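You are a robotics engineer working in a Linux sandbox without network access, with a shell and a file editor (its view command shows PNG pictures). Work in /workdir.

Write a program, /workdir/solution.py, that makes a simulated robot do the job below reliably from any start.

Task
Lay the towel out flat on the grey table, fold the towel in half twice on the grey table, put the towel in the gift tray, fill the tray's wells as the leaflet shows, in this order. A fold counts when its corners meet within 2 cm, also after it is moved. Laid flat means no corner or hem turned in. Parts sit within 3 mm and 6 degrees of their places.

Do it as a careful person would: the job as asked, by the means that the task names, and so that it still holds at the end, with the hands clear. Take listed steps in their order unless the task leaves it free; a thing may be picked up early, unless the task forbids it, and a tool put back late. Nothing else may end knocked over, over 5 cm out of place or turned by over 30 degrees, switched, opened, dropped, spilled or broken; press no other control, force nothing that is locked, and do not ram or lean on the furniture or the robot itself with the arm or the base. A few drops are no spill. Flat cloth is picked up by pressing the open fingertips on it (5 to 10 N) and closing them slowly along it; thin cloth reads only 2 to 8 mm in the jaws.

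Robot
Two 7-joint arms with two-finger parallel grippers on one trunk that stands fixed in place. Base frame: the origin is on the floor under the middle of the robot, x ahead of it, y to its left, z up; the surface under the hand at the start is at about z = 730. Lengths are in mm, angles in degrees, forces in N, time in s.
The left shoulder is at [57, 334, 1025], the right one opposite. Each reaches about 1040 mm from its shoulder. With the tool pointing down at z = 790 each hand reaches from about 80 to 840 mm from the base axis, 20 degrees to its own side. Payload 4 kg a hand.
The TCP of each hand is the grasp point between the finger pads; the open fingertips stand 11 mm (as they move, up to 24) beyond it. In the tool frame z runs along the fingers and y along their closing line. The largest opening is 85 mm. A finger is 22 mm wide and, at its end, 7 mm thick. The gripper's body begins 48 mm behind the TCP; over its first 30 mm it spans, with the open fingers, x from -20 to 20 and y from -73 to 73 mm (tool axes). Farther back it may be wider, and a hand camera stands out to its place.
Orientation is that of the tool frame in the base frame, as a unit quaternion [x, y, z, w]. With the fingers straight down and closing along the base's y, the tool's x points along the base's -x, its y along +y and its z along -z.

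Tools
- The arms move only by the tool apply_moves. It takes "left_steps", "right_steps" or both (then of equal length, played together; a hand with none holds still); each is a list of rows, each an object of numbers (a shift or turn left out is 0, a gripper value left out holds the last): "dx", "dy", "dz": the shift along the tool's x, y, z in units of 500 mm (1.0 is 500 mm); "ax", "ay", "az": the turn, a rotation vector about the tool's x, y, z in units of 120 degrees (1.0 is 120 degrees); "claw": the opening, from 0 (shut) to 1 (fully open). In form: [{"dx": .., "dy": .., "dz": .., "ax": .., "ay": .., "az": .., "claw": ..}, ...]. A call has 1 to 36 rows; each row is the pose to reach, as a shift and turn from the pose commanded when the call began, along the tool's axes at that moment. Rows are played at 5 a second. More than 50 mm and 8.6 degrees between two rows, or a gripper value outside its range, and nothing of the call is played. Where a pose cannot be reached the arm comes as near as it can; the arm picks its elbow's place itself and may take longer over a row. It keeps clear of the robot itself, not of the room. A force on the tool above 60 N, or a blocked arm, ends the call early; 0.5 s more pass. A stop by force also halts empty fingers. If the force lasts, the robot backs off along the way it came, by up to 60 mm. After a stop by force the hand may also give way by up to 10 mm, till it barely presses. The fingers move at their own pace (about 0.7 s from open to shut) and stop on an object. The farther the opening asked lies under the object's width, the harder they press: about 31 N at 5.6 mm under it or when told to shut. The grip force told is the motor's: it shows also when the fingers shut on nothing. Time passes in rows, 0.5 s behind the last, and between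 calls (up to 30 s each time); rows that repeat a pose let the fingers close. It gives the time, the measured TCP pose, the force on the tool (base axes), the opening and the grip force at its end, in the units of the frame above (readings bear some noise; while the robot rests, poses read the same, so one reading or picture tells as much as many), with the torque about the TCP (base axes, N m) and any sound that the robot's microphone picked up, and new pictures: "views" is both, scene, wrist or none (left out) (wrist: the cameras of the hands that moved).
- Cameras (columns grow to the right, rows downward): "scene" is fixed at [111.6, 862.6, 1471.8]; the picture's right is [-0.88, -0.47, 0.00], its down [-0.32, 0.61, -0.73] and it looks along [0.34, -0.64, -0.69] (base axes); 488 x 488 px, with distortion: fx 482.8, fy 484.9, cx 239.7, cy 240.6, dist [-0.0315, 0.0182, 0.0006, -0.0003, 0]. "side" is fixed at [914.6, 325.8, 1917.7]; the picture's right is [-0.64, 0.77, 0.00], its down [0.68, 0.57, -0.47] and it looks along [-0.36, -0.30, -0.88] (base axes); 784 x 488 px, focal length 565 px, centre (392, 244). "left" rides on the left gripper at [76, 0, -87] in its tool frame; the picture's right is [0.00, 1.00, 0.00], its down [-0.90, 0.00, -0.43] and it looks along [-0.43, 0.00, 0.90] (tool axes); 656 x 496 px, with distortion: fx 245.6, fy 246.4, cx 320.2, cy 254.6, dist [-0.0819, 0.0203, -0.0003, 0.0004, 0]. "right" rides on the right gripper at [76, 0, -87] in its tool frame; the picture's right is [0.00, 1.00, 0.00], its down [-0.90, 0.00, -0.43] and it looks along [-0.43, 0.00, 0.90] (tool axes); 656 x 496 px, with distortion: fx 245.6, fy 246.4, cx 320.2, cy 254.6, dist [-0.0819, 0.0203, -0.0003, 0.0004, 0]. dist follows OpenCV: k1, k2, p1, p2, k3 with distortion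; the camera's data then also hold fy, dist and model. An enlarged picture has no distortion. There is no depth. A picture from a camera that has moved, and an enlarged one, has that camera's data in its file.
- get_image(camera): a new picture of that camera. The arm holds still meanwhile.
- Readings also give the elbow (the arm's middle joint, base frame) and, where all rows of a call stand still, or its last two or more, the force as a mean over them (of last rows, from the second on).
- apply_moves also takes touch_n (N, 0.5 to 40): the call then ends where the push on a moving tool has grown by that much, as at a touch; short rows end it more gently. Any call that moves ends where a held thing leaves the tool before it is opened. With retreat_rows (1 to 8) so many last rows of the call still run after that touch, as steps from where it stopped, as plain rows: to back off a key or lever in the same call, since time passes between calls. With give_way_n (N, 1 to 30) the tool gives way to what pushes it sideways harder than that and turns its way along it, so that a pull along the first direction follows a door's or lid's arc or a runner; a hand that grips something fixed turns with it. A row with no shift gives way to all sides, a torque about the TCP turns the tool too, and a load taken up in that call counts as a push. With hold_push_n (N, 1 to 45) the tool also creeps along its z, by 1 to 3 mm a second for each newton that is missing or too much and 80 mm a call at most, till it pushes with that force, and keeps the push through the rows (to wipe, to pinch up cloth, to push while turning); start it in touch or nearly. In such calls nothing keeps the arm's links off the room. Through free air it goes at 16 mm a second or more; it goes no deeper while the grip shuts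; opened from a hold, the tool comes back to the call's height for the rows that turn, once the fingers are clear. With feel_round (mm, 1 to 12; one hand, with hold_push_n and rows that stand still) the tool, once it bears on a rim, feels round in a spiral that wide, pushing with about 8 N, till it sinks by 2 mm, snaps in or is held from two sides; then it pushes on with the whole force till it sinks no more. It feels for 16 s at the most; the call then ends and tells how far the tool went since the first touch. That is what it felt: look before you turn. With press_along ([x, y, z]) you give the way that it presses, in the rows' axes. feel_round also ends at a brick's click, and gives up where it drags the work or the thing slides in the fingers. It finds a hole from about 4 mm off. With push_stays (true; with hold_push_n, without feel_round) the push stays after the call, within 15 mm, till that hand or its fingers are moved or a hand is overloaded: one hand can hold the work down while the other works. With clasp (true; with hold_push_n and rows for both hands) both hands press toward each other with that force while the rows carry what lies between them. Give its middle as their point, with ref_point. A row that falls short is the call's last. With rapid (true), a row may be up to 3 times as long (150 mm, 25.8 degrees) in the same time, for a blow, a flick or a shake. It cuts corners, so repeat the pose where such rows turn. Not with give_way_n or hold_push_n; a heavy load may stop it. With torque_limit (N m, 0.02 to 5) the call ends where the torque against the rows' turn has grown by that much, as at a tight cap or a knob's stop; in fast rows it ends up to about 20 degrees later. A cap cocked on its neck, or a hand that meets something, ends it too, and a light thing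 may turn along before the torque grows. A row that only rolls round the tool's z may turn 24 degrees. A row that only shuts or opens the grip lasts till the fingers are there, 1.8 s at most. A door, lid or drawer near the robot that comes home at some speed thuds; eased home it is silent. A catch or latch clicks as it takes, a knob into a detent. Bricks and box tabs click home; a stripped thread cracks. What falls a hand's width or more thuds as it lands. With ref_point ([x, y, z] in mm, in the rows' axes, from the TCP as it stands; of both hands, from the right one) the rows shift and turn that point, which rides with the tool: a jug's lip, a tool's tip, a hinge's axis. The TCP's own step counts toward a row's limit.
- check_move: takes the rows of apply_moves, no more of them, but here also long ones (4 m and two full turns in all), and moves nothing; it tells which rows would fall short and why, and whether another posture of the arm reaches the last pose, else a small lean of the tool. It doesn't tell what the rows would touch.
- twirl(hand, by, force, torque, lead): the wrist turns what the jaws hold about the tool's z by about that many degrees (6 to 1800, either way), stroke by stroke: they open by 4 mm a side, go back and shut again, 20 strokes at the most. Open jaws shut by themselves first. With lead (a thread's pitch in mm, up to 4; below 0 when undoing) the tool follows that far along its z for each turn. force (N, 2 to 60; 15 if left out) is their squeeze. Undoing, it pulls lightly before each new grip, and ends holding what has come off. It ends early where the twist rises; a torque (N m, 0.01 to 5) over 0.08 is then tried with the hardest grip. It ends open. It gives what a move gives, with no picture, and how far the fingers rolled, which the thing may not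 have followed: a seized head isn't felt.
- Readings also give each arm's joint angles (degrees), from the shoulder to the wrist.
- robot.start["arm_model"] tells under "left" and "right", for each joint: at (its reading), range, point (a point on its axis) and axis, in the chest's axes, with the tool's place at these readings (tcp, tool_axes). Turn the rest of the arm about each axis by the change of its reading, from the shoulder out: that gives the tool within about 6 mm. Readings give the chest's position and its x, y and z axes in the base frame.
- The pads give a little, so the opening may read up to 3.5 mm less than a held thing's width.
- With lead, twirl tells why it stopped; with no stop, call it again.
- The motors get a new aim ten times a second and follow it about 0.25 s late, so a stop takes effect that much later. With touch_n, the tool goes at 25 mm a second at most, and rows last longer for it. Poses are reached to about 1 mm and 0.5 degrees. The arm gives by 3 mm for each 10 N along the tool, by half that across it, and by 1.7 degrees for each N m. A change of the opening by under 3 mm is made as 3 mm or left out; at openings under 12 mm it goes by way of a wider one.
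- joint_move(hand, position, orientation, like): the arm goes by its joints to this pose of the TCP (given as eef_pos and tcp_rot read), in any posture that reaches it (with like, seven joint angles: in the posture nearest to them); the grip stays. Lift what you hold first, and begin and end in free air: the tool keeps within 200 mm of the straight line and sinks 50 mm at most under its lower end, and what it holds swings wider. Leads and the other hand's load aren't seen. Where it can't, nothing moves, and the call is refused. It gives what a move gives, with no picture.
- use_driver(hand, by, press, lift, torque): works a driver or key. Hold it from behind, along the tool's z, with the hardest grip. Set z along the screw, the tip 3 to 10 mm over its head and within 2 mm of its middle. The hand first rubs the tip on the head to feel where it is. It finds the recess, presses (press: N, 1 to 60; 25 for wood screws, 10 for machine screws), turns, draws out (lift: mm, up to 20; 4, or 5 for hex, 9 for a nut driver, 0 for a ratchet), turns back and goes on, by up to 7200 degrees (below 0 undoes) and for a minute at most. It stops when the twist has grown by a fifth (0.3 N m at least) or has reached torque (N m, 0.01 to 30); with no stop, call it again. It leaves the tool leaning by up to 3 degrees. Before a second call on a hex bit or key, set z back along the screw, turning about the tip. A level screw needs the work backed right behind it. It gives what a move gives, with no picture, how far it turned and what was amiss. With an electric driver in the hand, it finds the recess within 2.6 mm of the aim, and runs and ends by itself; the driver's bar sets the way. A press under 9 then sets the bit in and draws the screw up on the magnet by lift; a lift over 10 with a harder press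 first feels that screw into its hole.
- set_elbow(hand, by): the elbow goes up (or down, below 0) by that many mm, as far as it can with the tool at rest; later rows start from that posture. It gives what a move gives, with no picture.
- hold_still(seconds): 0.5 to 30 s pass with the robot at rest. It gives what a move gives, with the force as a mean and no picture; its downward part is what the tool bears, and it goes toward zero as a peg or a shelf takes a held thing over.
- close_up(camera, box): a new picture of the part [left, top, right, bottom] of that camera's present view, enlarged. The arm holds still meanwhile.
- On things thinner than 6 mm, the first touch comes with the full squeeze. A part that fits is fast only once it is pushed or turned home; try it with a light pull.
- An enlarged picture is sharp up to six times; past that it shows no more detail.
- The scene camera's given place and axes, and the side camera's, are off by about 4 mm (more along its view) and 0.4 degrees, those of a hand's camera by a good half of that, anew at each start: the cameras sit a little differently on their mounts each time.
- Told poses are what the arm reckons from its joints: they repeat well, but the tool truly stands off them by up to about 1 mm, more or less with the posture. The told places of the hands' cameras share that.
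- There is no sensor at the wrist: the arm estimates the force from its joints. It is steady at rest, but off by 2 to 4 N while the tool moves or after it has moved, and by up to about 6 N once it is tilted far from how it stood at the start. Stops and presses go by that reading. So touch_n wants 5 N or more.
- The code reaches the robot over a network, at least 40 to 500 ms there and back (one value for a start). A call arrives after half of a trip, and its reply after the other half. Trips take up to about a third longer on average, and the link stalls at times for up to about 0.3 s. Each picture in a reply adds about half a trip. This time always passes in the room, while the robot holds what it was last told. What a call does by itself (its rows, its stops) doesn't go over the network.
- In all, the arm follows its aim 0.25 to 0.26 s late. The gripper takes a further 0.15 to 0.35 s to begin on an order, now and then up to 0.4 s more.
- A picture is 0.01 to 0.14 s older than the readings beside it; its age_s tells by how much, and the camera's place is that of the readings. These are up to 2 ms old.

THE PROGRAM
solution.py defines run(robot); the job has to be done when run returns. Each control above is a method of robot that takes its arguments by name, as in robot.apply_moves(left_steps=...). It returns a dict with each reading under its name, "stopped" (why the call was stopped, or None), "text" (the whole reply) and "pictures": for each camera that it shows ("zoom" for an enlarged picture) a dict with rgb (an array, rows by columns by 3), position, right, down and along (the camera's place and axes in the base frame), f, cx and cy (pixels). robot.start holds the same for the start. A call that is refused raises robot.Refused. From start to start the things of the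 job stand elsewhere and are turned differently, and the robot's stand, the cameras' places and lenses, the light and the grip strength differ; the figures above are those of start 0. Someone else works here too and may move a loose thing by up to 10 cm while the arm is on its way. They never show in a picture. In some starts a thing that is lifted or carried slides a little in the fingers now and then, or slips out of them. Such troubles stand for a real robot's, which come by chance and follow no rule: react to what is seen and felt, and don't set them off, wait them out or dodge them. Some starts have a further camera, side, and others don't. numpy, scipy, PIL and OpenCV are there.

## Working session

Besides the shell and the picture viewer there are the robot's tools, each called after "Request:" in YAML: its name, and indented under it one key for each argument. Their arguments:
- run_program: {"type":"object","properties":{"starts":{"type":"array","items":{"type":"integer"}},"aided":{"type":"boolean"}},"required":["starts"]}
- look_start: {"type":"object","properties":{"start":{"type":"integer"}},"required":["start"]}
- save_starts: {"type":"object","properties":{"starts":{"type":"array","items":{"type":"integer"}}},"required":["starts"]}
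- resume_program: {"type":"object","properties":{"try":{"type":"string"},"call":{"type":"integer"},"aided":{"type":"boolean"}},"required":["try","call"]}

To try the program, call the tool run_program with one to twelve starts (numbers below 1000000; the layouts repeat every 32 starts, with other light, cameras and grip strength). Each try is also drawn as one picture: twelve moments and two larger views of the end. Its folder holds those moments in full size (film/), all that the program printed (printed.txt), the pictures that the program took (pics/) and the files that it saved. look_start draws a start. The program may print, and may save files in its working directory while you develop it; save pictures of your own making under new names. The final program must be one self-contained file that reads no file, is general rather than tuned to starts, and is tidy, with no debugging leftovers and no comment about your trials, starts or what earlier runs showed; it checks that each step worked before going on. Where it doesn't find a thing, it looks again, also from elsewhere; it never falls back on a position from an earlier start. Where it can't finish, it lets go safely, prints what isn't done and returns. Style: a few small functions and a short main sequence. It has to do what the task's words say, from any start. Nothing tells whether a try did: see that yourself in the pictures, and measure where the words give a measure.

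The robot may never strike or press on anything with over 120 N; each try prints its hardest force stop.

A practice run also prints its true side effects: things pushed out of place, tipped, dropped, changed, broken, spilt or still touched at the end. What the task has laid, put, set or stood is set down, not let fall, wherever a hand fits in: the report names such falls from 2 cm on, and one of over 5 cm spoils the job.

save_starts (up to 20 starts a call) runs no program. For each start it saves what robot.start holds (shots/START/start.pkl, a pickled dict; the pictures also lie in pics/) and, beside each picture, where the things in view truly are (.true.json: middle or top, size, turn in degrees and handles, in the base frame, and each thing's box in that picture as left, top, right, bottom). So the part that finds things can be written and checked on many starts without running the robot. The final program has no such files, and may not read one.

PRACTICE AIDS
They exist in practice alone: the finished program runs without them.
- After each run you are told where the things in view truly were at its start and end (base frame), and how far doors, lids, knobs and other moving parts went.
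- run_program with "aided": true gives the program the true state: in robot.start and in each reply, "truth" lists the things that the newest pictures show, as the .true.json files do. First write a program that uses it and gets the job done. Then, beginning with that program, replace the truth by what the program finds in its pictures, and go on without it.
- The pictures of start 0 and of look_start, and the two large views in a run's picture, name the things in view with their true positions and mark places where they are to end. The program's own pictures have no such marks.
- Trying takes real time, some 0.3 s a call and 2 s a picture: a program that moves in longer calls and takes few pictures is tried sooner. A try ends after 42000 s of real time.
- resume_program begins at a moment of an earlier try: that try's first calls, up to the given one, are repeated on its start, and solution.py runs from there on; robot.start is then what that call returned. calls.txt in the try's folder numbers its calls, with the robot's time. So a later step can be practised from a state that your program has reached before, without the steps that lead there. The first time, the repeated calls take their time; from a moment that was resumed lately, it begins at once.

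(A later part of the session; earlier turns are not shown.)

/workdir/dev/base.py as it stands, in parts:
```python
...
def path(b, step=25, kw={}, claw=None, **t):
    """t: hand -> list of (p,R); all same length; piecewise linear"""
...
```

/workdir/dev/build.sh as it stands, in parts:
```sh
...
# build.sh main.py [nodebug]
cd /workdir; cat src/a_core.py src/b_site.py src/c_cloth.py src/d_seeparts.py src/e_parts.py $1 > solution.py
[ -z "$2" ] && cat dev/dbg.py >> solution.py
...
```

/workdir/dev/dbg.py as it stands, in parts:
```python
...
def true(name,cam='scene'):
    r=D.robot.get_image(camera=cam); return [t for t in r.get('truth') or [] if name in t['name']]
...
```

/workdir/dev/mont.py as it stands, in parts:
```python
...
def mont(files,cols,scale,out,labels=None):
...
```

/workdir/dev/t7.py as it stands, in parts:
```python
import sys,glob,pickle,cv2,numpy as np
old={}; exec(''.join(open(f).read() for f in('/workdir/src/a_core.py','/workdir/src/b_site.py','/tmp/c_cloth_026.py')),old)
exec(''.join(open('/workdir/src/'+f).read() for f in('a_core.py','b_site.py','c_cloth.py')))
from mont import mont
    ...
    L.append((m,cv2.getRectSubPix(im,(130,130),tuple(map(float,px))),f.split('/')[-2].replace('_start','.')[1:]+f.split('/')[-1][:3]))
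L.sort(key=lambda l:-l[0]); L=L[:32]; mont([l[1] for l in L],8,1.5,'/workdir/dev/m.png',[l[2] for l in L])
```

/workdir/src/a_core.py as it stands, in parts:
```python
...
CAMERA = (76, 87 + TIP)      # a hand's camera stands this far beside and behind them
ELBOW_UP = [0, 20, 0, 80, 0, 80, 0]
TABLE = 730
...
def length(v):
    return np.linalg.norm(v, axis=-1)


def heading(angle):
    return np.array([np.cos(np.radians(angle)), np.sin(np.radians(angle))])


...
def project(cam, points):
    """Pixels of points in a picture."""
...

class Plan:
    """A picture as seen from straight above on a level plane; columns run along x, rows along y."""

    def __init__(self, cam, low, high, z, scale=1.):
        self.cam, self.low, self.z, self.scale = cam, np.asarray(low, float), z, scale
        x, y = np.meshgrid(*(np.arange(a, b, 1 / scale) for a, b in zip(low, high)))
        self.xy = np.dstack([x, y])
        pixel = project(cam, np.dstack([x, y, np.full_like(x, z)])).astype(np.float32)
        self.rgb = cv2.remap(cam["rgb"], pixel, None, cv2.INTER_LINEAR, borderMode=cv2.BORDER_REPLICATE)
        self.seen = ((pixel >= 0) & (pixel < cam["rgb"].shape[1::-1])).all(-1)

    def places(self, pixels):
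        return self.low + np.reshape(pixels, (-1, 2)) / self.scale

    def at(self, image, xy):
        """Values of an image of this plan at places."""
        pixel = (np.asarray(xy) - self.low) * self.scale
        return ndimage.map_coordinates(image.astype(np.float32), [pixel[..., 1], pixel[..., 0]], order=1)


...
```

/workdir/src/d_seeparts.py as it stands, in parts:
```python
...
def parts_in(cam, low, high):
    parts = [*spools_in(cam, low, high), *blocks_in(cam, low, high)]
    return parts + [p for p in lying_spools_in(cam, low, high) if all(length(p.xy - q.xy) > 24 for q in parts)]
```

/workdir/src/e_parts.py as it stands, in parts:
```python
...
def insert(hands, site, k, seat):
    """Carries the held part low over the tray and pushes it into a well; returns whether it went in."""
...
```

```bash
cd /workdir; cat dev/mont.py; cat > dev/t8.py <<'E'
import sys,glob,pickle,cv2,numpy as np
exec(''.join(open('/workdir/src/'+f).read() for f in('a_core.py','b_site.py','c_cloth.py','d_seeparts.py')))
from mont import mont
ims=[];lab=[]
n=0
for f in sorted(glob.glob('/workdir/runs/*/s*parts.pkl')):
    d=pickle.load(open(f,'rb'))
    if 'args' not in d or len(d['args'])!=2: continue
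    n+=1
    low,high=d['args']
    T=[t for t in d['truth'] or [] if any(k in t['name'] for k in('spool','cedar','soap'))]
    for p in parts_in(d['cam'],low,high):
        t=min(T,key=lambda t:length(p.xy-t['centre'][:2]),default=None)
        e=999 if t is None else length(p.xy-t['centre'][:2])
        if not p.stands or e>4:
            name=f.split('/')[-2].replace('_start','.')[1:]+f.split('/')[-1][:3]
            print(name,p.name,p.stands,p.xy.round(),t and t['name'],round(e,1),t and t['tilt'])
            pl=Plan(d['cam'],p.xy-60,p.xy+60,TABLE+22,1.5); ims.append(pl.rgb[...,::-1]); lab.append(name+p.name[:3])
print(n)
mont(ims[:32],8,1.1,'/workdir/dev/m.png',lab[:32])
E
cd dev; python3 t8.py
```

```text
import cv2,sys,numpy as np
def mont(files,cols,scale,out,labels=None):
    ims=[]
    for i,f in enumerate(files):
        im=cv2.imread(f) if isinstance(f,str) else f
        im=cv2.resize(im,None,fx=scale,fy=scale,interpolation=cv2.INTER_AREA if scale<1 else cv2.INTER_CUBIC)
        cv2.putText(im,str(labels[i]) if labels else (f.split('/')[-1] if isinstance(f,str) else str(i)),(4,16),0,0.5,(0,0,255),1,cv2.LINE_AA)
        ims.append(im)
    h=max(i.shape[0] for i in ims);w=max(i.shape[1] for i in ims)
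    rows=(len(ims)+cols-1)//cols
    M=np.zeros((rows*h,cols*w,3),np.uint8)
    for i,im in enumerate(ims):
        M[i//cols*h:i//cols*h+im.shape[0],i%cols*w:i%cols*w+im.shape[1]]=im
    cv2.imwrite(out,M)
if __name__=='__main__':
    mont(sys.argv[4:],int(sys.argv[2]),float(sys.argv[3]),sys.argv[1])
17.11s01 teal True [302. 599.] teal mending spool 5.2 0
17.11s01 cream True [396. 657.] cream mending spool 5.7 0
17.11s01 cedar True [461. 731.] cedar block 5.1 0
17.11s01 cedar True [312. 528.] cedar block 4.1 0
17.11s01 soap True [493. 548.] soap bar 4.3 0
17.11s01 cream False [418. 796.] cedar block 80.1 0
17.11s02 yellow True [685. 702.] yellow mending spool 6.1 0
17.11s03 teal True [302. 599.] teal mending spool 5.5 0
17.11s04 teal True [302. 599.] teal mending spool 5.3 0
17.11s04 cream True [396. 658.] cream mending spool 6.1 0
17.11s04 cedar True [461. 731.] cedar block 5.3 0
17.11s04 cedar True [312. 529.] cedar block 4.4 0
17.11s04 soap True [493. 548.] soap bar 4.5 0
17.11s04 cream False [274. 794.] cream mending spool 185.6 0
17.11s04 cream False [390. 799.] cedar block 99.2 0
17.11s05 yellow True [685. 703.] yellow mending spool 6.3 0
17.11s06 teal True [302. 599.] teal mending spool 5.4 0
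17.11s07 teal True [301. 599.] teal mending spool 5.4 0
17.11s07 cream True [396. 658.] cream mending spool 6.0 0
17.11s07 cedar True [461. 731.] cedar block 5.4 0
17.11s07 cedar True [312. 529.] cedar block 4.3 0
17.11s07 soap True [493. 548.] soap bar 4.4 0
17.11s07 cream False [364. 798.] cedar block 117.9 0
17.11s09 teal True [302. 599.] teal mending spool 5.6 0
17.11s09 cream True [396. 658.] cream mending spool 6.3 0
17.11s09 cedar True [312. 529.] cedar block 4.4 0
17.11s09 soap True [493. 548.] soap bar 4.6 0
17.11s10 cedar False [625. 370.] soap bar 219.4 0
17.11s10 soap True [662. 342.] soap bar 264.4 0
17.11s12 cedar False [626. 370.] soap bar 220.0 0
17.11s12 soap True [664. 343.] soap bar 265.4 0
17.11s13 teal True [301. 599.] teal mending spool 5.2 0
17.11s14 teal True [301. 599.] teal mending spool 5.4 0
17.11s14 cream True [396. 658.] cream mending spool 5.9 0
17.11s14 cedar True [461. 732.] cedar block 5.3 0
17.11s14 cedar True [312. 529.] cedar block 4.2 0
17.11s14 soap True [493. 548.] soap bar 4.3 0
17.11s14 cream False [262. 740.] teal mending spool 151.2 0
17.11s16 teal True [301. 599.] teal mending spool 5.5 0
17.11s16 cream True [396. 658.] cream mending spool 5.9 0
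17.11s16 cedar True [312. 529.] cedar block 4.4 0
17.11s16 soap True [493. 548.] soap bar 4.4 0
17.11s17 cedar False [626. 371.] soap bar 219.5 0
17.11s17 soap True [663. 341.] soap bar 265.8 0
17.11s19 cedar False [626. 370.] soap bar 220.2 0
17.11s19 soap True [665. 342.] soap bar 266.7 0
17.11s20 teal True [301. 599.] teal mending spool 5.5 0
17.11s21 teal True [301. 599.] teal mending spool 5.5 0
17.11s21 cream True [396. 658.] cream mending spool 6.1 0
17.11s21 cedar True [461. 732.] cedar block 5.6 0
17.11s21 cedar True [312. 529.] cedar block 4.3 0
17.11s21 soap True [493. 548.] soap bar 4.4 0
17.11s22 yellow True [684. 703.] yellow mending spool 6.1 0
17.11s23 teal True [301. 599.] teal mending spool 5.4 0
17.11s24 teal True [301. 600.] teal mending spool 5.8 0
17.11s24 cream True [395. 658.] cream mending spool 6.3 0
17.11s24 cedar True [460. 733.] cedar block 5.9 0
17.11s24 cedar True [311. 529.] cedar block 4.4 0
17.11s24 soap True [492. 548.] soap bar 4.5 0
17.11s25 yellow True [684. 703.] yellow mending spool 6.2 0
17.11s26 teal True [300. 599.] teal mending spool 5.4 0
17.11s27 teal True [300. 600.] teal mending spool 5.6 0
17.11s27 cream True [395. 658.] cream mending spool 6.0 0
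17.11s27 cedar True [460. 732.] cedar block 5.6 0
17.11s27 cedar True [311. 529.] cedar block 4.2 0
17.11s27 soap True [492. 548.] soap bar 4.1 0
17.11s28 yellow True [684. 703.] yellow mending spool 5.9 0
17.11s29 teal True [301. 599.] teal mending spool 5.1 0
17.11s30 teal True [301. 600.] teal mending spool 5.7 0
17.11s30 cream True [395. 658.] cream mending spool 6.1 0
17.11s30 cedar True [460. 732.] cedar block 5.8 0
17.11s30 cedar True [311. 529.] cedar block 4.4 0
17.11s30 soap True [492. 548.] soap bar 4.3 0
17.11s30 cream False [254. 795.] cream mending spool 200.2 0
17.11s31 yellow True [684. 703.] yellow mending spool 6.0 0
17.11s32 teal True [300. 599.] teal mending spool 5.4 0
17.11s33 teal True [301. 600.] teal mending spool 5.6 0
17.11s33 cream True [395. 658.] cream mending spool 6.2 0
17.11s33 cedar True [460. 733.] cedar block 6.0 0
17.11s33 cedar True [311. 529.] cedar block 4.5 0
17.11s33 soap True [492. 548.] soap bar 4.2 0
17.11s33 cream False [254. 797.] cream mending spool 201.4 0
17.11s34 yellow True [684. 703.] yellow mending spool 6.2 0
17.11s35 teal True [300. 599.] teal mending spool 5.2 0
17.11s36 teal True [301. 599.] teal mending spool 5.4 0
17.11s36 cream True [395. 658.] cream mending spool 5.9 0
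17.11s36 cedar True [460. 732.] cedar block 5.6 0
17.11s36 cedar True [311. 529.] cedar block 4.1 0
17.11s36 soap True [492. 548.] soap bar 4.0 0
17.11s36 cream False [255. 797.] cream mending spool 201.2 0
17.11s37 yellow True [684. 703.] yellow mending spool 5.6 0
17.11s37 soap False [503. 553.] soap bar 15.2 0
17.11s38 teal True [300. 599.] teal mending spool 5.0 0
17.11s39 teal True [300. 599.] teal mending spool 5.4 0
17.11s39 cream True [395. 658.] cream mending spool 5.7 0
17.11s39 cedar True [459. 732.] cedar block 5.4 0
17.11s39 cedar True [311. 529.] cedar block 4.1 0
17.11s39 soap True [492. 548.] soap bar 4.1 0
17.11s39 cream False [253. 797.] cream mending spool 202.4 0
17.11s40 yellow True [683. 703.] yellow mending spool 5.5 0
17.11s40 soap True [504. 554.] soap bar 16.4 0
17.11s41 teal True [300. 599.] teal mending spool 5.2 0
17.11s42 teal True [300. 599.] teal mending spool 5.3 0
17.11s42 cream True [395. 658.] cream mending spool 5.7 0
17.11s42 cedar True [459. 732.] cedar block 5.4 0
17.11s42 cream False [254. 799.] cream mending spool 202.9 0
17.11s43 yellow True [683. 703.] yellow mending spool 5.3 0
17.11s43 soap True [504. 554.] soap bar 16.4 0
17.11s44 teal True [300. 599.] teal mending spool 5.3 0
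17.11s45 teal True [300. 599.] teal mending spool 5.3 0
17.11s45 cream True [394. 658.] cream mending spool 5.7 0
17.11s45 cedar True [459. 732.] cedar block 5.5 0
17.11s45 cream False [255. 799.] cream mending spool 202.6 0
17.11s46 yellow True [683. 703.] yellow mending spool 5.1 0
17.11s46 soap True [505. 553.] soap bar 16.4 0
17.12s02 cedar False [534. 220.] cedar block 2.0 0
17.12s02 cedar True [619. 381.] cedar block 183.5 0
17.12s04 cedar False [533. 221.] cedar block 3.4 0
17.12s06 cream True [ 816. -119.] soap bar 233.7 0
17.12s06 cream True [813. -95.] soap bar 211.3 0
17.12s06 cream True [814. -78.] soap bar 198.2 0
17.12s06 cedar True [ 701. -338.] soap bar 421.1 0
17.12s08 cream False [336. 250.] cedar block 10.5 0
17.12s09 cedar False [534. 219.] cedar block 1.7 0
17.12s11 cedar False [534. 221.] cedar block 2.8 0
17.12s13 cream True [812. -73.] soap bar 192.1 0
17.12s16 cedar False [533. 221.] cedar block 3.1 0
17.12s17 cedar False [334. 247.] cedar block 6.6 0
17.12s18 cedar False [534. 219.] cedar block 1.7 0
17.12s20 cream True [812. -75.] soap bar 194.1 0
17.12s22 cream False [334. 243.] cedar block 2.9 0
17.12s23 cedar False [534. 220.] cedar block 2.5 0
17.12s24 cedar False [530. 219.] cedar block 4.8 0
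17.12s24 cedar False [334. 245.] cedar block 5.0 0
17.12s25 cedar False [534. 220.] cedar block 2.3 0
17.12s27 cream True [812. -75.] soap bar 194.0 0
17.12s29 cedar False [334. 246.] cedar block 5.8 0
17.12s30 cedar False [534. 221.] cedar block 2.7 0
17.12s31 cedar False [334. 246.] cedar block 6.1 0
17.12s32 cedar False [534. 220.] cedar block 2.5 0
17.12s34 cream True [ 816. -110.] soap bar 225.8 0
17.12s34 cream True [812. -89.] soap bar 205.9 0
17.12s34 cream True [813. -72.] soap bar 192.9 0
17.12s36 cedar False [333. 245.] cedar block 5.2 0
17.12s37 cedar False [535. 220.] cedar block 2.2 0
17.12s38 cedar False [334. 245.] cedar block 4.5 0
17.12s39 cedar False [534. 220.] cedar block 2.1 0
17.12s41 cream True [ 816. -118.] soap bar 232.9 0
17.12s41 cream True [812. -95.] soap bar 211.2 0
17.12s41 cream True [814. -78.] soap bar 198.0 0
17.12s42 cedar True [534. 222.] cedar block 4.2 0
17.12s43 cedar False [334. 244.] cedar block 3.7 0
17.12s44 cedar False [535. 220.] cedar block 2.4 0
17.12s45 cedar False [333. 244.] cedar block 3.8 0
17.12s46 cedar False [535. 220.] cedar block 2.4 0
17.12s48 cream True [ 816. -116.] soap bar 231.4 0
17.12s48 cream True [813. -93.] soap bar 209.2 0
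17.12s48 cream True [814. -76.] soap bar 196.2 0
17.12s49 cedar False [534. 221.] cedar block 3.2 0
17.12s50 cedar True [334. 246.] cedar block 6.1 0
17.12s51 cedar False [535. 220.] cedar block 2.3 0
17.12s53 cedar False [534. 221.] cedar block 2.6 0
17.12s55 cream True [813. -95.] soap bar 211.5 0
17.12s55 cream True [815. -78.] soap bar 198.5 0
17.12s55 cream True [816. -54.] soap bar 180.3 0
17.12s56 cedar False [534. 221.] cedar block 3.1 0
17.12s57 cedar False [333. 243.] cedar block 3.5 0
17.12s58 cedar False [535. 221.] cedar block 2.6 0
17.12s59 cedar False [333. 244.] cedar block 3.6 0
17.12s60 cedar False [535. 220.] cedar block 2.5 0
17.12s62 cream True [ 816. -116.] soap bar 230.5 0
17.12s62 cream True [812. -92.] soap bar 208.8 0
17.12s62 cream True [814. -75.] soap bar 195.7 0
17.12s63 cedar False [535. 222.] cedar block 3.6 0
17.12s64 cedar False [333. 245.] cedar block 5.2 0
17.12s65 cedar False [535. 220.] cedar block 2.3 0
17.12s67 cedar False [535. 221.] cedar block 3.1 0
17.12s69 cream True [813. -75.] soap bar 194.4 0
17.12s70 cedar False [534. 222.] cedar block 3.6 0
17.12s71 cedar False [529. 221.] cedar block 6.5 0
17.12s71 cedar False [333. 245.] cedar block 4.7 0
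17.12s72 cedar False [535. 221.] cedar block 2.9 0
17.12s73 cedar False [530. 220.] cedar block 5.1 0
17.12s73 cedar True [334. 245.] cedar block 4.7 0
17.12s74 cedar False [535. 221.] cedar block 3.0 0
17.12s76 cream True [811. -72.] soap bar 191.5 0
17.12s77 cedar False [535. 222.] cedar block 3.8 0
17.12s79 cedar False [536. 221.] cedar block 2.9 0
17.12s80 cedar False [530. 220.] cedar block 5.7 0
17.12s80 cedar False [332. 245.] cedar block 5.1 0
17.12s81 cedar False [535. 221.] cedar block 2.6 0
17.12s83 cream True [813. -94.] soap bar 210.4 0
17.12s83 cream True [814. -77.] soap bar 197.4 0
17.12s83 cream True [816. -53.] soap bar 179.3 0
17.12s84 cedar False [535. 222.] cedar block 3.8 0
17.12s85 cedar False [530. 220.] cedar block 5.2 0
17.12s85 cedar True [333. 245.] cedar block 5.5 0
17.12s86 cedar False [535. 221.] cedar block 2.9 0
17.12s87 cedar False [530. 220.] cedar block 5.4 0
17.12s87 cedar True [333. 245.] cedar block 4.7 0
17.12s88 cedar False [536. 221.] cedar block 3.0 0
17.12s90 cream True [812. -74.] soap bar 193.4 0
17.17s02 cream True [496. 188.] cedar block 130.5 0
17.17s03 cream True [ 306. -147.] cream mending spool 5.5 0
17.17s03 teal True [293. 105.] teal mending spool 5.1 0
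17.17s03 cedar True [423.  80.] cedar block 4.5 0
17.17s03 cedar True [452. -59.] cedar block 4.1 0
17.17s06 cream True [496. 189.] cedar block 131.9 0
17.17s07 cream True [ 306. -147.] cream mending spool 5.4 0
17.17s07 teal True [293. 105.] teal mending spool 5.0 0
17.17s07 cedar True [423.  80.] cedar block 4.5 0
17.17s07 cedar True [452. -59.] cedar block 4.3 0
17.17s10 cream True [496. 188.] cedar block 130.9 0
17.17s11 cream True [ 306. -147.] cream mending spool 5.3 0
17.17s11 teal True [293. 105.] teal mending spool 4.8 0
17.17s11 cedar True [423.  80.] cedar block 4.4 0
17.17s11 cedar True [452. -59.] cedar block 4.1 0
17.17s14 cream True [496. 185.] cedar block 128.7 0
17.17s15 cream True [ 306. -148.] cream mending spool 5.2 0
17.17s15 teal True [293. 104.] teal mending spool 4.8 0
17.17s15 cedar True [423.  80.] cedar block 4.3 0
17.17s16 cream True [ 373. -143.] cream mending spool 72.0 0
17.17s18 cream True [495. 184.] cedar block 127.4 0
17.17s19 cream True [ 306. -148.] cream mending spool 4.9 0
17.17s19 teal True [293. 104.] teal mending spool 4.7 0
17.17s19 cedar True [423.  80.] cedar block 4.3 0
17.17s22 cream True [496. 185.] cedar block 128.8 0
17.17s23 cream True [ 306. -147.] cream mending spool 5.4 0
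17.17s23 teal True [293. 104.] teal mending spool 5.0 0
17.17s23 cedar True [423.  80.] cedar block 4.5 0
17.17s23 cedar True [452. -59.] cedar block 4.3 0
17.17s25 cream False [258. 199.] teal mending spool 96.8 0
17.17s26 cream True [496. 188.] cedar block 130.7 0
17.17s27 cream True [ 305. -147.] cream mending spool 4.4 0
17.17s28 cream True [ 373. -144.] cream mending spool 72.3 0
17.17s29 cream False [260. 200.] teal mending spool 97.4 0
17.17s30 cream True [496. 189.] cedar block 132.2 0
17.17s31 cream True [ 306. -148.] cream mending spool 5.0 0
17.17s31 teal True [293. 105.] teal mending spool 4.5 0
17.17s31 cedar True [423.  80.] cedar block 4.2 0
17.17s32 cream True [ 373. -143.] cream mending spool 72.4 0
17.17s34 cream True [496. 187.] cedar block 130.5 0
17.17s35 cream True [ 307. -147.] cream mending spool 5.6 0
17.17s35 teal True [294. 105.] teal mending spool 5.1 0
17.17s35 cedar True [423.  80.] cedar block 4.5 0
17.17s35 cedar True [452. -59.] cedar block 4.3 0
17.17s37 cream False [259. 199.] teal mending spool 97.2 0
17.17s38 cream True [496. 187.] cedar block 130.0 0
17.17s39 cream True [ 306. -148.] cream mending spool 4.9 0
17.17s39 teal True [293. 104.] teal mending spool 4.5 0
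17.17s39 cedar True [422.  80.] cedar block 4.1 0
17.17s41 cream False [260. 200.] teal mending spool 97.1 0
17.17s42 cream True [496. 185.] cedar block 128.8 0
17.17s43 cream True [ 306. -147.] cream mending spool 5.1 0
17.17s43 teal True [293. 105.] teal mending spool 4.7 0
17.17s43 cedar True [423.  80.] cedar block 4.2 0
17.17s45 cream False [259. 199.] teal mending spool 97.2 0
17.17s47 cream True [ 306. -148.] cream mending spool 5.4 0
17.17s47 teal True [293. 104.] teal mending spool 4.9 0
17.17s47 cedar True [423.  80.] cedar block 4.3 0
17.17s47 cedar True [452. -59.] cedar block 4.1 0
17.17s48 cream True [ 373. -144.] cream mending spool 72.0 0
17.17s49 cream False [258. 199.] teal mending spool 96.9 0
17.17s51 cream True [ 306. -147.] cream mending spool 5.3 0
17.17s51 teal True [293. 105.] teal mending spool 4.8 0
17.17s51 cedar True [423.  80.] cedar block 4.3 0
17.17s51 cedar True [452. -59.] cedar block 4.0 0
17.19s01 cream False [407. 543.] cream mending spool 132.2 0
17.19s02 cedar False [679. 494.] cedar block 9.9 0
17.19s03 cedar True [525. 368.] cedar block 4.0 0
17.19s04 cedar True [526. 361.] cedar block 11.4 0
17.19s05 cream True [456. 416.] yellow mending spool 40.8 0
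17.2s02 cedar False [735. 400.] cedar block 1.2 0
17.2s04 cedar False [788. 220.] cedar block 188.1 0
17.2s04 cedar False [731. 401.] cedar block 5.2 0
17.2s06 cedar False [788. 220.] cedar block 188.6 0
17.2s06 cedar False [731. 401.] cedar block 5.3 0
17.2s06 soap True [836. 185.] cedar block 237.8 0
17.2s09 cedar False [732. 401.] cedar block 4.3 0
17.2s09 cream False [681. 697.] yellow mending spool 103.8 0
17.2s11 cedar False [789. 219.] cedar block 189.4 0
17.2s11 cedar False [732. 401.] cedar block 4.4 0
17.2s13 cedar False [731. 400.] cedar block 5.4 0
17.2s16 cedar False [731. 401.] cedar block 4.6 0
17.2s16 cream False [657. 698.] yellow mending spool 100.4 0
17.2s17 cedar False [612. 543.] cedar block 3.3 0
17.2s18 cedar False [789. 219.] cedar block 189.3 0
17.2s18 cedar False [731. 401.] cedar block 4.9 0
17.2s20 cedar False [790. 218.] cedar block 190.9 0
17.2s20 cedar False [731. 400.] cedar block 5.4 0
17.2s25 cedar False [790. 219.] cedar block 190.0 0
17.2s25 cedar False [732. 401.] cedar block 4.3 0
17.2s27 cedar False [790. 218.] cedar block 190.5 0
17.2s27 cedar False [731. 400.] cedar block 5.3 0
17.2s30 cedar False [732. 400.] cedar block 4.5 0
17.2s31 cedar False [609. 542.] cedar block 0.9 0
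17.2s32 cedar False [791. 218.] cedar block 190.8 0
17.2s32 cedar False [732. 401.] cedar block 4.1 0
17.2s34 cedar False [731. 400.] cedar block 5.1 0
17.2s34 cedar False [790. 218.] cedar block 191.1 0
17.2s39 cedar False [732. 400.] cedar block 4.5 0
17.2s40 cream True [611. 373.] cedar block 128.5 0
17.2s41 cedar False [790. 218.] cedar block 190.6 0
17.2s41 cedar False [731. 400.] cedar block 5.2 0
17.2s44 cedar False [733. 400.] cedar block 3.2 0
17.2s44 cedar False [611. 550.] cedar block 7.0 0
17.2s46 cedar False [732. 400.] cedar block 4.6 0
17.2s46 cedar False [605. 541.] cedar block 4.3 0
17.2s47 cream True [610. 373.] cedar block 128.7 0
17.2s48 cedar False [731. 399.] cedar block 4.9 0
17.2s51 cedar False [612. 549.] cedar block 6.9 0
17.2s52 cedar False [604. 541.] cedar block 5.3 0
17.2s53 cedar False [731. 400.] cedar block 4.9 0
17.2s53 cedar False [606. 541.] cedar block 4.1 0
17.2s54 cream True [610. 374.] cedar block 129.0 0
17.2s55 cedar False [732. 399.] cedar block 4.6 0
17.2s58 cedar False [607. 543.] cedar block 1.7 0
17.2s60 cedar False [732. 400.] cedar block 4.0 0
17.2s60 cedar False [605. 541.] cedar block 4.3 0
17.2s61 cream True [610. 374.] cedar block 128.8 0
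17.2s62 cedar False [732. 399.] cedar block 4.8 0
17.2s65 cedar False [607. 541.] cedar block 2.5 0
17.2s66 cream True [609. 375.] cedar block 129.5 0
17.2s66 cedar False [604. 540.] cedar block 5.4 0
17.2s67 cedar False [732. 400.] cedar block 3.9 0
17.2s67 cedar False [606. 540.] cedar block 3.7 0
17.2s68 cream True [610. 375.] cedar block 129.0 0
17.2s69 cream True [610. 375.] cedar block 129.2 0
17.2s69 cedar False [732. 399.] cedar block 4.4 0
17.2s72 cedar False [606. 540.] cedar block 4.4 0
17.2s73 cream True [609. 375.] cedar block 129.3 0
17.2s74 cream True [609. 375.] cedar block 129.3 0
17.2s74 cedar False [733. 400.] cedar block 3.5 0
17.2s74 cedar False [606. 540.] cedar block 4.7 0
17.2s75 cream True [609. 375.] cedar block 129.4 0
17.2s76 cream True [609. 375.] cedar block 129.2 0
17.2s78 cedar False [606. 542.] cedar block 3.6 0
17.2s79 cedar False [606. 540.] cedar block 3.7 0
17.2s80 cream True [609. 375.] cedar block 129.7 0
17.2s81 cream True [609. 375.] cedar block 129.2 0
17.2s81 cedar False [606. 540.] cedar block 4.4 0
17.2s82 cream True [609. 375.] cedar block 129.2 0
17.2s83 cream True [609. 375.] cedar block 129.5 0
17.2s86 cedar False [608. 541.] cedar block 2.6 0
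17.2s88 cedar False [606. 539.] cedar block 4.7 0
17.2s89 cream True [609. 375.] cedar block 129.2 0
17.2s90 cream True [609. 375.] cedar block 129.3 0
18.12s02 cedar False [534. 218.] cedar block 0.9 0
18.12s02 cream False [590. 355.] cedar block 148.0 0
18.12s04 cedar False [533. 218.] cedar block 1.6 0
18.12s04 soap True [ 640. -153.] soap bar 243.3 0
18.12s08 cream False [587. 348.] teal mending spool 113.2 0
18.12s10 cedar False [534. 213.] cedar block 5.3 0
18.12s10 soap True [ 640. -153.] soap bar 243.0 0
18.12s11 cedar True [529. 214.] cedar block 7.0 0
18.17s01 cream False [261. 200.] teal mending spool 97.1 0
18.17s06 cream True [ 385. -127.] cedar block 94.1 0
18.17s08 cream True [526. -19.] soap bar 92.2 0
18.19s01 cream False [409. 544.] cream mending spool 130.3 0
18.19s02 cedar False [679. 495.] cedar block 9.8 0
18.19s03 cedar False [524. 364.] cedar block 8.4 0
18.19s04 cream True [456. 415.] yellow mending spool 41.7 0
18.2s05 cream True [598. 573.] yellow mending spool 58.5 0
26.11s01 teal True [296. 596.] teal mending spool 4.5 0
26.11s01 spool True [391. 655.] cream mending spool 4.3 0
26.11s02 yellow True [677. 700.] yellow mending spool 4.2 0
26.11s02 soap True [504. 556.] soap bar 17.5 0
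26.11s03 teal True [296. 597.] teal mending spool 4.8 0
26.11s03 cream True [391. 655.] cream mending spool 4.6 0
26.11s06 teal True [295. 709.] teal mending spool 4.7 0
26.11s07 yellow True [678. 700.] yellow mending spool 4.1 0
26.11s07 soap True [504. 555.] soap bar 17.4 0
26.11s08 cream True [427. 693.] cream mending spool 4.0 0
26.11s08 teal True [295. 710.] teal mending spool 5.2 0
26.12s02 cream False [589. 356.] cedar block 148.3 0
26.12s04 cedar False [532. 219.] cedar block 3.0 0
26.12s04 soap True [ 640. -153.] soap bar 243.0 0
26.12s07 cream False [530. 219.] cedar block 5.4 0
26.12s09 cream False [590. 356.] teal mending spool 121.5 0
26.12s11 cedar False [532. 219.] cedar block 3.3 0
26.12s11 soap True [ 640. -153.] soap bar 242.9 0
26.12s12 cream True [468. 289.] teal mending spool 20.4 0
26.12s12 cream False [530. 219.] cedar block 5.2 0
26.12s14 cedar False [534. 219.] cedar block 1.7 0
26.12s14 cream False [589. 357.] teal mending spool 121.8 0
26.12s16 soap True [ 640. -153.] soap bar 242.9 0
26.12s17 cream False [530. 216.] cedar block 5.5 0
26.12s19 cream False [531. 223.] cedar block 6.7 0
26.12s19 cream False [584. 346.] teal mending spool 112.3 0
26.12s21 cedar False [532. 211.] cedar block 7.8 0
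26.12s21 soap True [ 640. -153.] soap bar 242.8 0
26.17s01 cream False [259. 199.] teal mending spool 96.4 0
26.17s06 cream True [ 385. -128.] cedar block 94.0 0
26.17s08 cream True [526. -19.] soap bar 92.2 0
26.19s01 cream False [409. 544.] cream mending spool 130.2 0
26.19s02 cedar False [679. 494.] cedar block 10.1 0
26.19s04 cedar False [524. 364.] cedar block 8.4 0
26.19s05 cream True [456. 416.] yellow mending spool 40.6 0
26.2s07 cream True [598. 572.] cedar block 52.6 0
28.11s01 teal True [296. 596.] teal mending spool 4.5 0
28.11s01 spool True [391. 655.] cream mending spool 4.2 0
28.11s02 soap True [504. 555.] soap bar 17.2 0
28.11s03 teal True [297. 598.] teal mending spool 4.9 0
28.11s03 cream True [391. 656.] cream mending spool 4.7 0
28.12s02 cream False [585. 346.] cedar block 137.0 0
28.12s04 soap True [ 640. -152.] soap bar 242.6 0
28.12s06 cream True [525.  54.] yellow mending spool 87.2 0
28.17s01 cream False [258. 197.] teal mending spool 95.6 0
28.17s06 cream True [ 385. -128.] cedar block 94.0 0
28.17s08 cream True [526. -19.] soap bar 91.9 0
28.19s01 cream False [409. 544.] cream mending spool 130.1 0
28.19s02 cedar False [679. 495.] cedar block 9.4 0
28.19s04 cedar True [526. 360.] cedar block 11.6 0
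28.19s05 cream True [456. 416.] yellow mending spool 40.1 0
28.2s05 cream True [598. 573.] yellow mending spool 58.9 0
28.9s05 cream True [364.  92.] soap bar 94.2 0
28.9s05 soap True [363. 194.] soap bar 13.3 0
28.9s10 cream True [530. 297.] teal mending spool 41.5 0
31.1s12 yellow True [460.  -1.] yellow mending spool 4.1 0
31.1s22 cedar True [458.  -0.] cedar block 4.1 0
31.1s26 cream True [708. -88.] soap bar 265.9 0
31.1s26 cream True [540. 297.] soap bar 206.1 0
31.1s27 cedar False [ 466. -278.] cedar block 10.1 93
31.1s32 cream True [708. -88.] soap bar 266.0 0
31.1s32 cream True [540. 297.] soap bar 206.5 0
31.1s33 cedar False [ 465. -278.] cedar block 10.1 93
31.1s38 cream True [708. -88.] soap bar 266.0 0
31.1s39 cedar False [ 466. -278.] cedar block 10.2 93
31.1s44 cream True [708. -88.] soap bar 265.9 0
31.1s44 cream True [540. 296.] soap bar 206.1 0
31.1s45 cedar False [ 466. -278.] cedar block 10.3 93
31.1s50 cream True [708. -88.] soap bar 265.9 0
31.1s50 cream True [540. 296.] soap bar 205.6 0
31.1s51 cedar False [ 466. -278.] cedar block 10.2 93
477
```

View /workdir/dev/m.png

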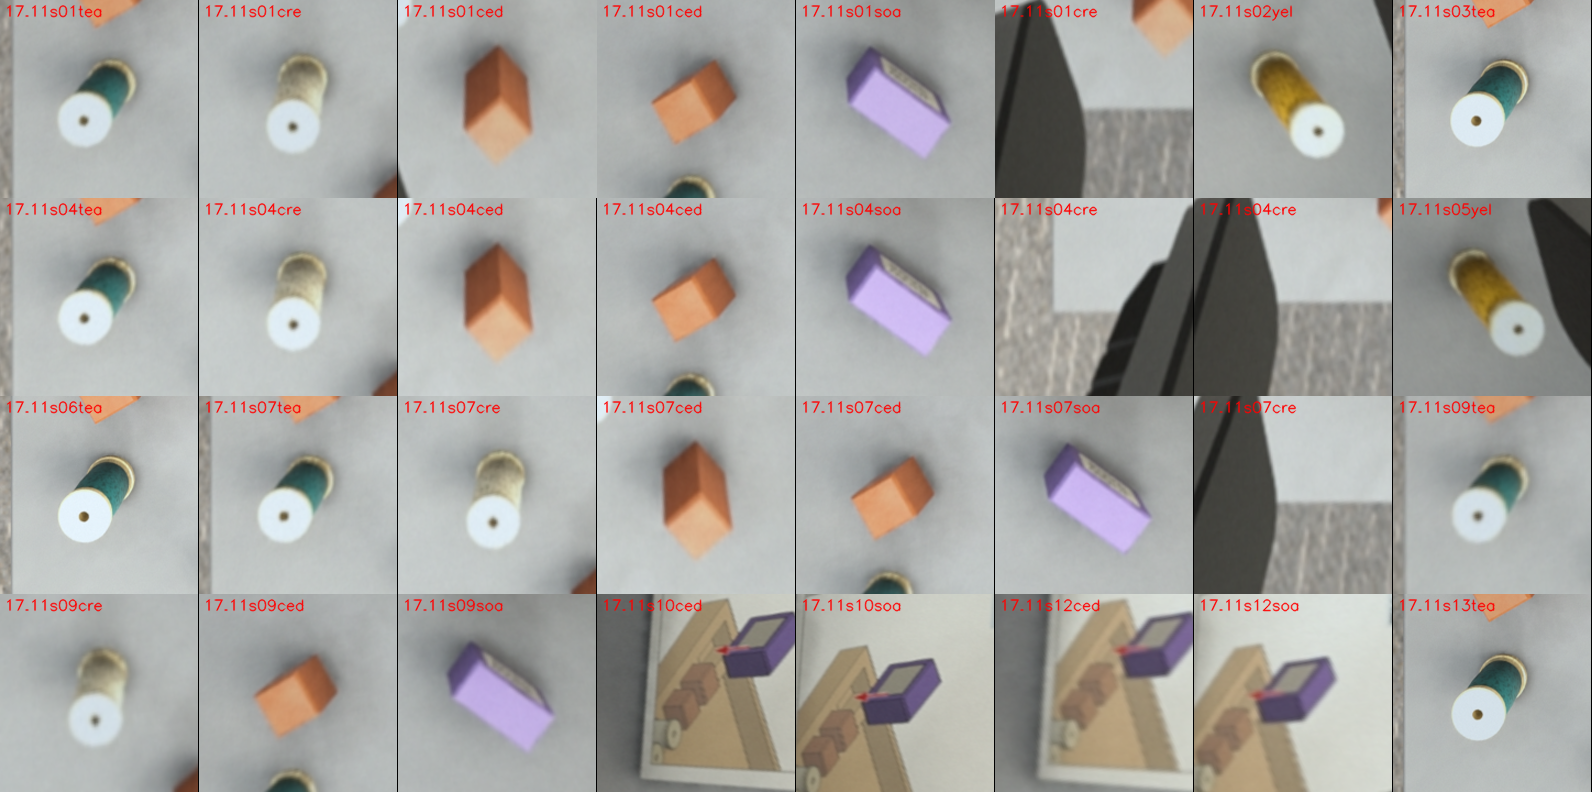

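```bash
cd /workdir; cat > dev/t8.py <<'E'
import sys,glob,pickle,cv2,numpy as np
exec(''.join(open('/workdir/src/'+f).read() for f in('a_core.py','b_site.py','c_cloth.py','d_seeparts.py')))
from mont import mont
ims=[];lab=[];seen=[]
n=0
for f in sorted(glob.glob('/workdir/runs/%s*/s*parts.pkl'%(sys.argv[1] if len(sys.argv)>1 else ''))):
    d=pickle.load(open(f,'rb'))
    if 'args' not in d or len(d['args'])!=2 or not d['truth']: continue
    n+=1
    low,high=d['args']; st=f.split('/')[-2].split('start')[1]
    T=[t for t in d['truth'] or [] if any(k in t['name'] for k in('spool','cedar','soap'))]
    for p in parts_in(d['cam'],low,high):
        t=min(T,key=lambda t:length(p.xy-t['centre'][:2]),default=None)
        e=999 if t is None else length(p.xy-t['centre'][:2])
        if e>9 or p.stands!=(t['tilt']<30) or p.kind not in t['name']:
            if any(s==st and k==p.name and length(xy-p.xy)<25 for s,k,xy in seen): continue
            seen.append((st,p.name,p.xy))
            name=f.split('/')[-2].replace('_start','.')[1:]+f.split('/')[-1][:3]
            pl=Plan(d['cam'],p.xy-50,p.xy+50,TABLE+22,1.5); ims.append(pl.rgb[...,::-1]); lab.append(name+p.name[:3]+('' if p.stands else 'L'))
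print(n,len(ims))
mont(ims[:60],10,1.05,'/workdir/dev/m.png',lab[:60])
E
cd dev; python3 t8.py
```

```text
477 42
```

View /workdir/dev/m.png

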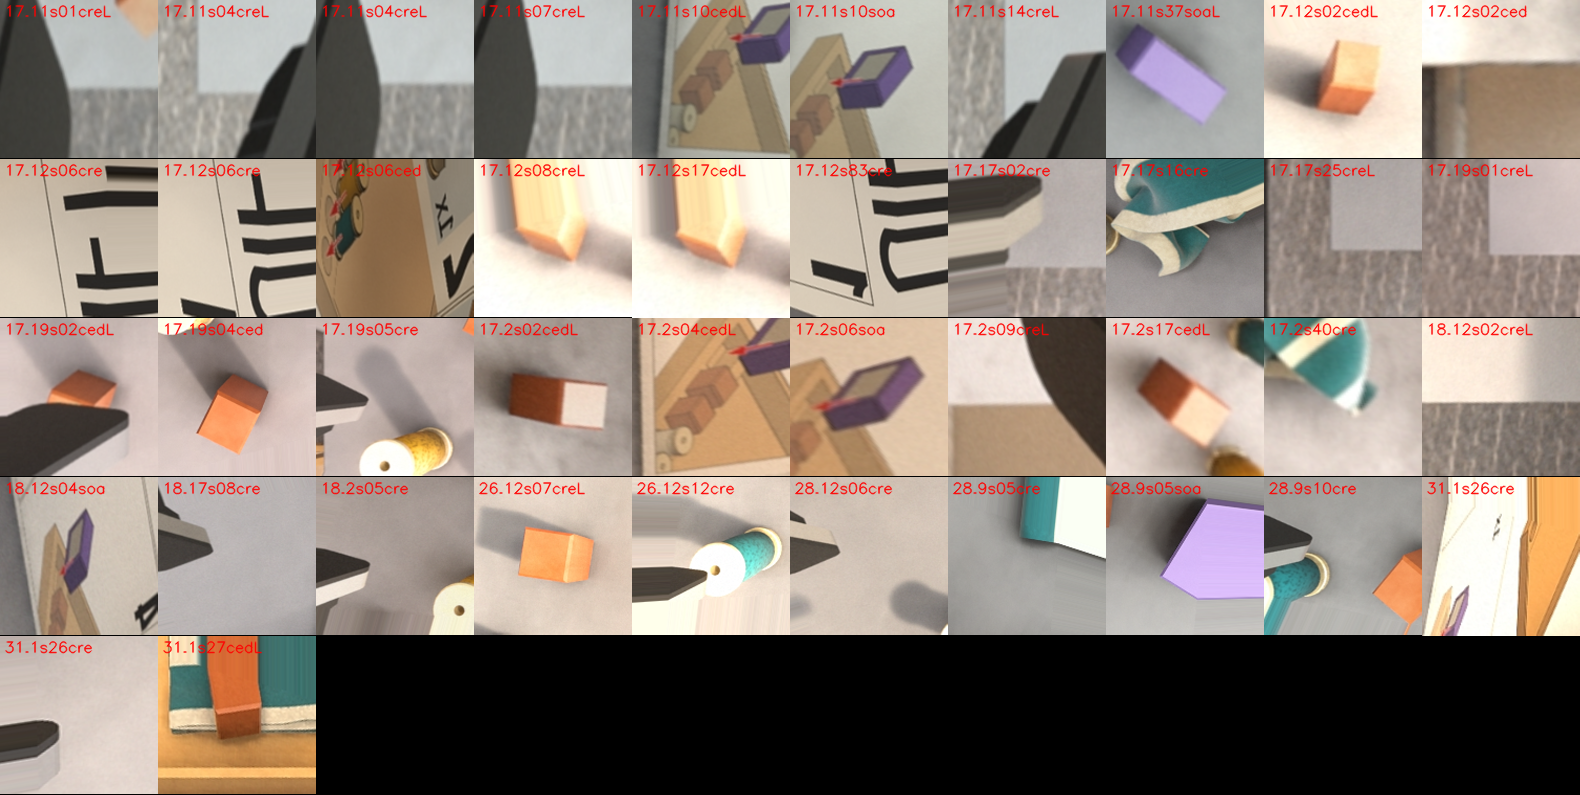

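```bash
cd /workdir; python3 - <<'E'
import re
a=open('src/a_core.py').read()
a=a.replace('''        self.seen = ((pixel >= 0) & (pixel < cam["rgb"].shape[1::-1])).all(-1)
''','''        self.seen = cv2.remap(past_fingers(cam), pixel, None, cv2.INTER_NEAREST) > 0
''')
a=a.replace('''class Plan:
''','''def past_fingers(cam):
    """The pixels of a hand's picture that its open fingers leave free."""
    free = np.ones(cam["rgb"].shape[:2], np.uint8)
    tool = np.array([[0, -.9, -.43], [1, 0, 0], [0, -.43, .9]]) @ [cam["right"], cam["down"], cam["along"]]
    for side in (1, -1):
        finger = [(x * half - CAMERA[0], y * side, z) for half, ys, z in FINGER for x in (1, -1) for y in ys]
        cv2.fillConvexPoly(free, cv2.convexHull(project(cam, cam["position"] + finger @ tool).astype(np.int32)), 0)
    return free


class Plan:
''')
a=a.replace('''ELBOW_UP =''','''FINGER = ((13, (41, 52), 100), (15, (41, 72), 62), (21, (41, 76), 45))   # half width, y span, z from the camera
ELBOW_UP =''')
open('src/a_core.py','w').write(a)
E
cat > /tmp/f.py <<'E'
import sys,glob,pickle,cv2,numpy as np
sys.path.insert(0,'/workdir/dev')
exec(''.join(open('/workdir/src/'+f).read() for f in('a_core.py','b_site.py','c_cloth.py','d_seeparts.py')))
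from mont import mont
ims=[]
for f in ['/workdir/runs/028_start19/s02_parts.pkl','/workdir/runs/028_start9/s10_parts.pkl','/workdir/runs/028_start17/s01_parts.pkl']:
    c=pickle.load(open(f,'rb'))['cam']; im=c['rgb'][...,::-1].copy(); im[past_fingers(c)==0,2]=160; ims.append(im)
mont(ims,3,.7,'/workdir/dev/m.png')
E
python3 /tmp/f.py
```

```text
(no output)
```

View /workdir/dev/m.png

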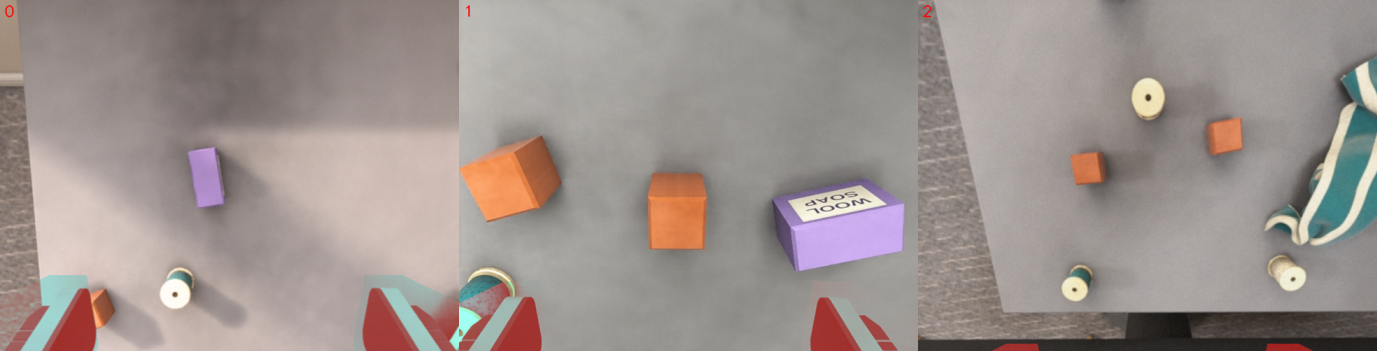

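```bash
cd /workdir; ls shots/0 shots/0/pics; python3 - <<'E'
import json,glob
f=glob.glob('/workdir/shots/0/pics/*scene*.true.json')+glob.glob('/workdir/shots/0/*scene*.true.json')
d=json.load(open(f[0])); 
L=d if isinstance(d,list) else d.get('things',d)
for t in L:
    if any(k in t['name'] for k in('soap','tray','leaf')): print(json.dumps(t)[:700])
E
ls runs/*/leaflet.jpg; cat > /tmp/f.py <<'E'
import sys,glob,pickle,cv2,numpy as np
sys.path.insert(0,'/workdir/dev')
exec(''.join(open('/workdir/src/'+f).read() for f in('a_core.py','b_site.py','c_cloth.py','d_seeparts.py')))
from mont import mont
ims=[];lab=[];seen=set()
for f in sorted(glob.glob('/workdir/runs/0[23]*/s*parts.pkl')):
    d=pickle.load(open(f,'rb'))
    for t in d['truth'] or []:
        if 'soap' in t['name']:
            c=np.array(t['centre']); v=d['cam']['position']-c; side=v[:2]@heading(t['yaw']+90)/v[2]
            key=(f.split('/')[-2].split('start')[1],np.sign(side))
            px=project(d['cam'],c)
            if abs(side)>.22 and key not in seen and (px>30).all() and (px<(626,400)).all():
                seen.add(key); ims.append(Plan(d['cam'],c[:2]-45,c[:2]+45,752,1.7).rgb[...,::-1]); lab.append('%s %+.1f'%(key[0],side))
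mont(ims,9,1,'/workdir/dev/m.png',lab)
E
python3 /tmp/f.py
```

```text
shots/0:
pics
start.pkl

shots/0/pics:
000_left.json
000_left.png
000_left.true.json
000_right.json
000_right.png
000_right.true.json
000_scene.json
000_scene.png
000_scene.true.json
000_side.json
000_side.png
000_side.true.json
{"name": "gift tray", "top": [475.0, -249.0, 735.0], "size": [222.0, 270.0], "yaw": -90.0}
{"name": "soap bar", "centre": [672.0, 325.0, 752.0], "size": [26.0, 54.0, 45.0], "yaw": 90.0, "tilt": 0, "foot_top_z": [730.0, 775.0], "box": [109, 231, 139, 261]}
{"name": "gift tray leaflet", "centre": [790.0, -116.0, 863.0], "size": [420.0, 193.0, 265.0], "yaw": -92.0, "tilt": 0, "foot_top_z": [730.0, 995.0], "box": [108, 34, 256, 192]}
{"name": "gift tray", "centre": [475.0, -275.0, 745.0], "size": [286.0, 282.0, 30.0], "yaw": -90.0, "tilt": 0, "foot_top_z": [730.0, 760.0], "box": [247, 102, 380, 185]}ls: cannot access 'runs/*/leaflet.jpg': No such file or directory
```

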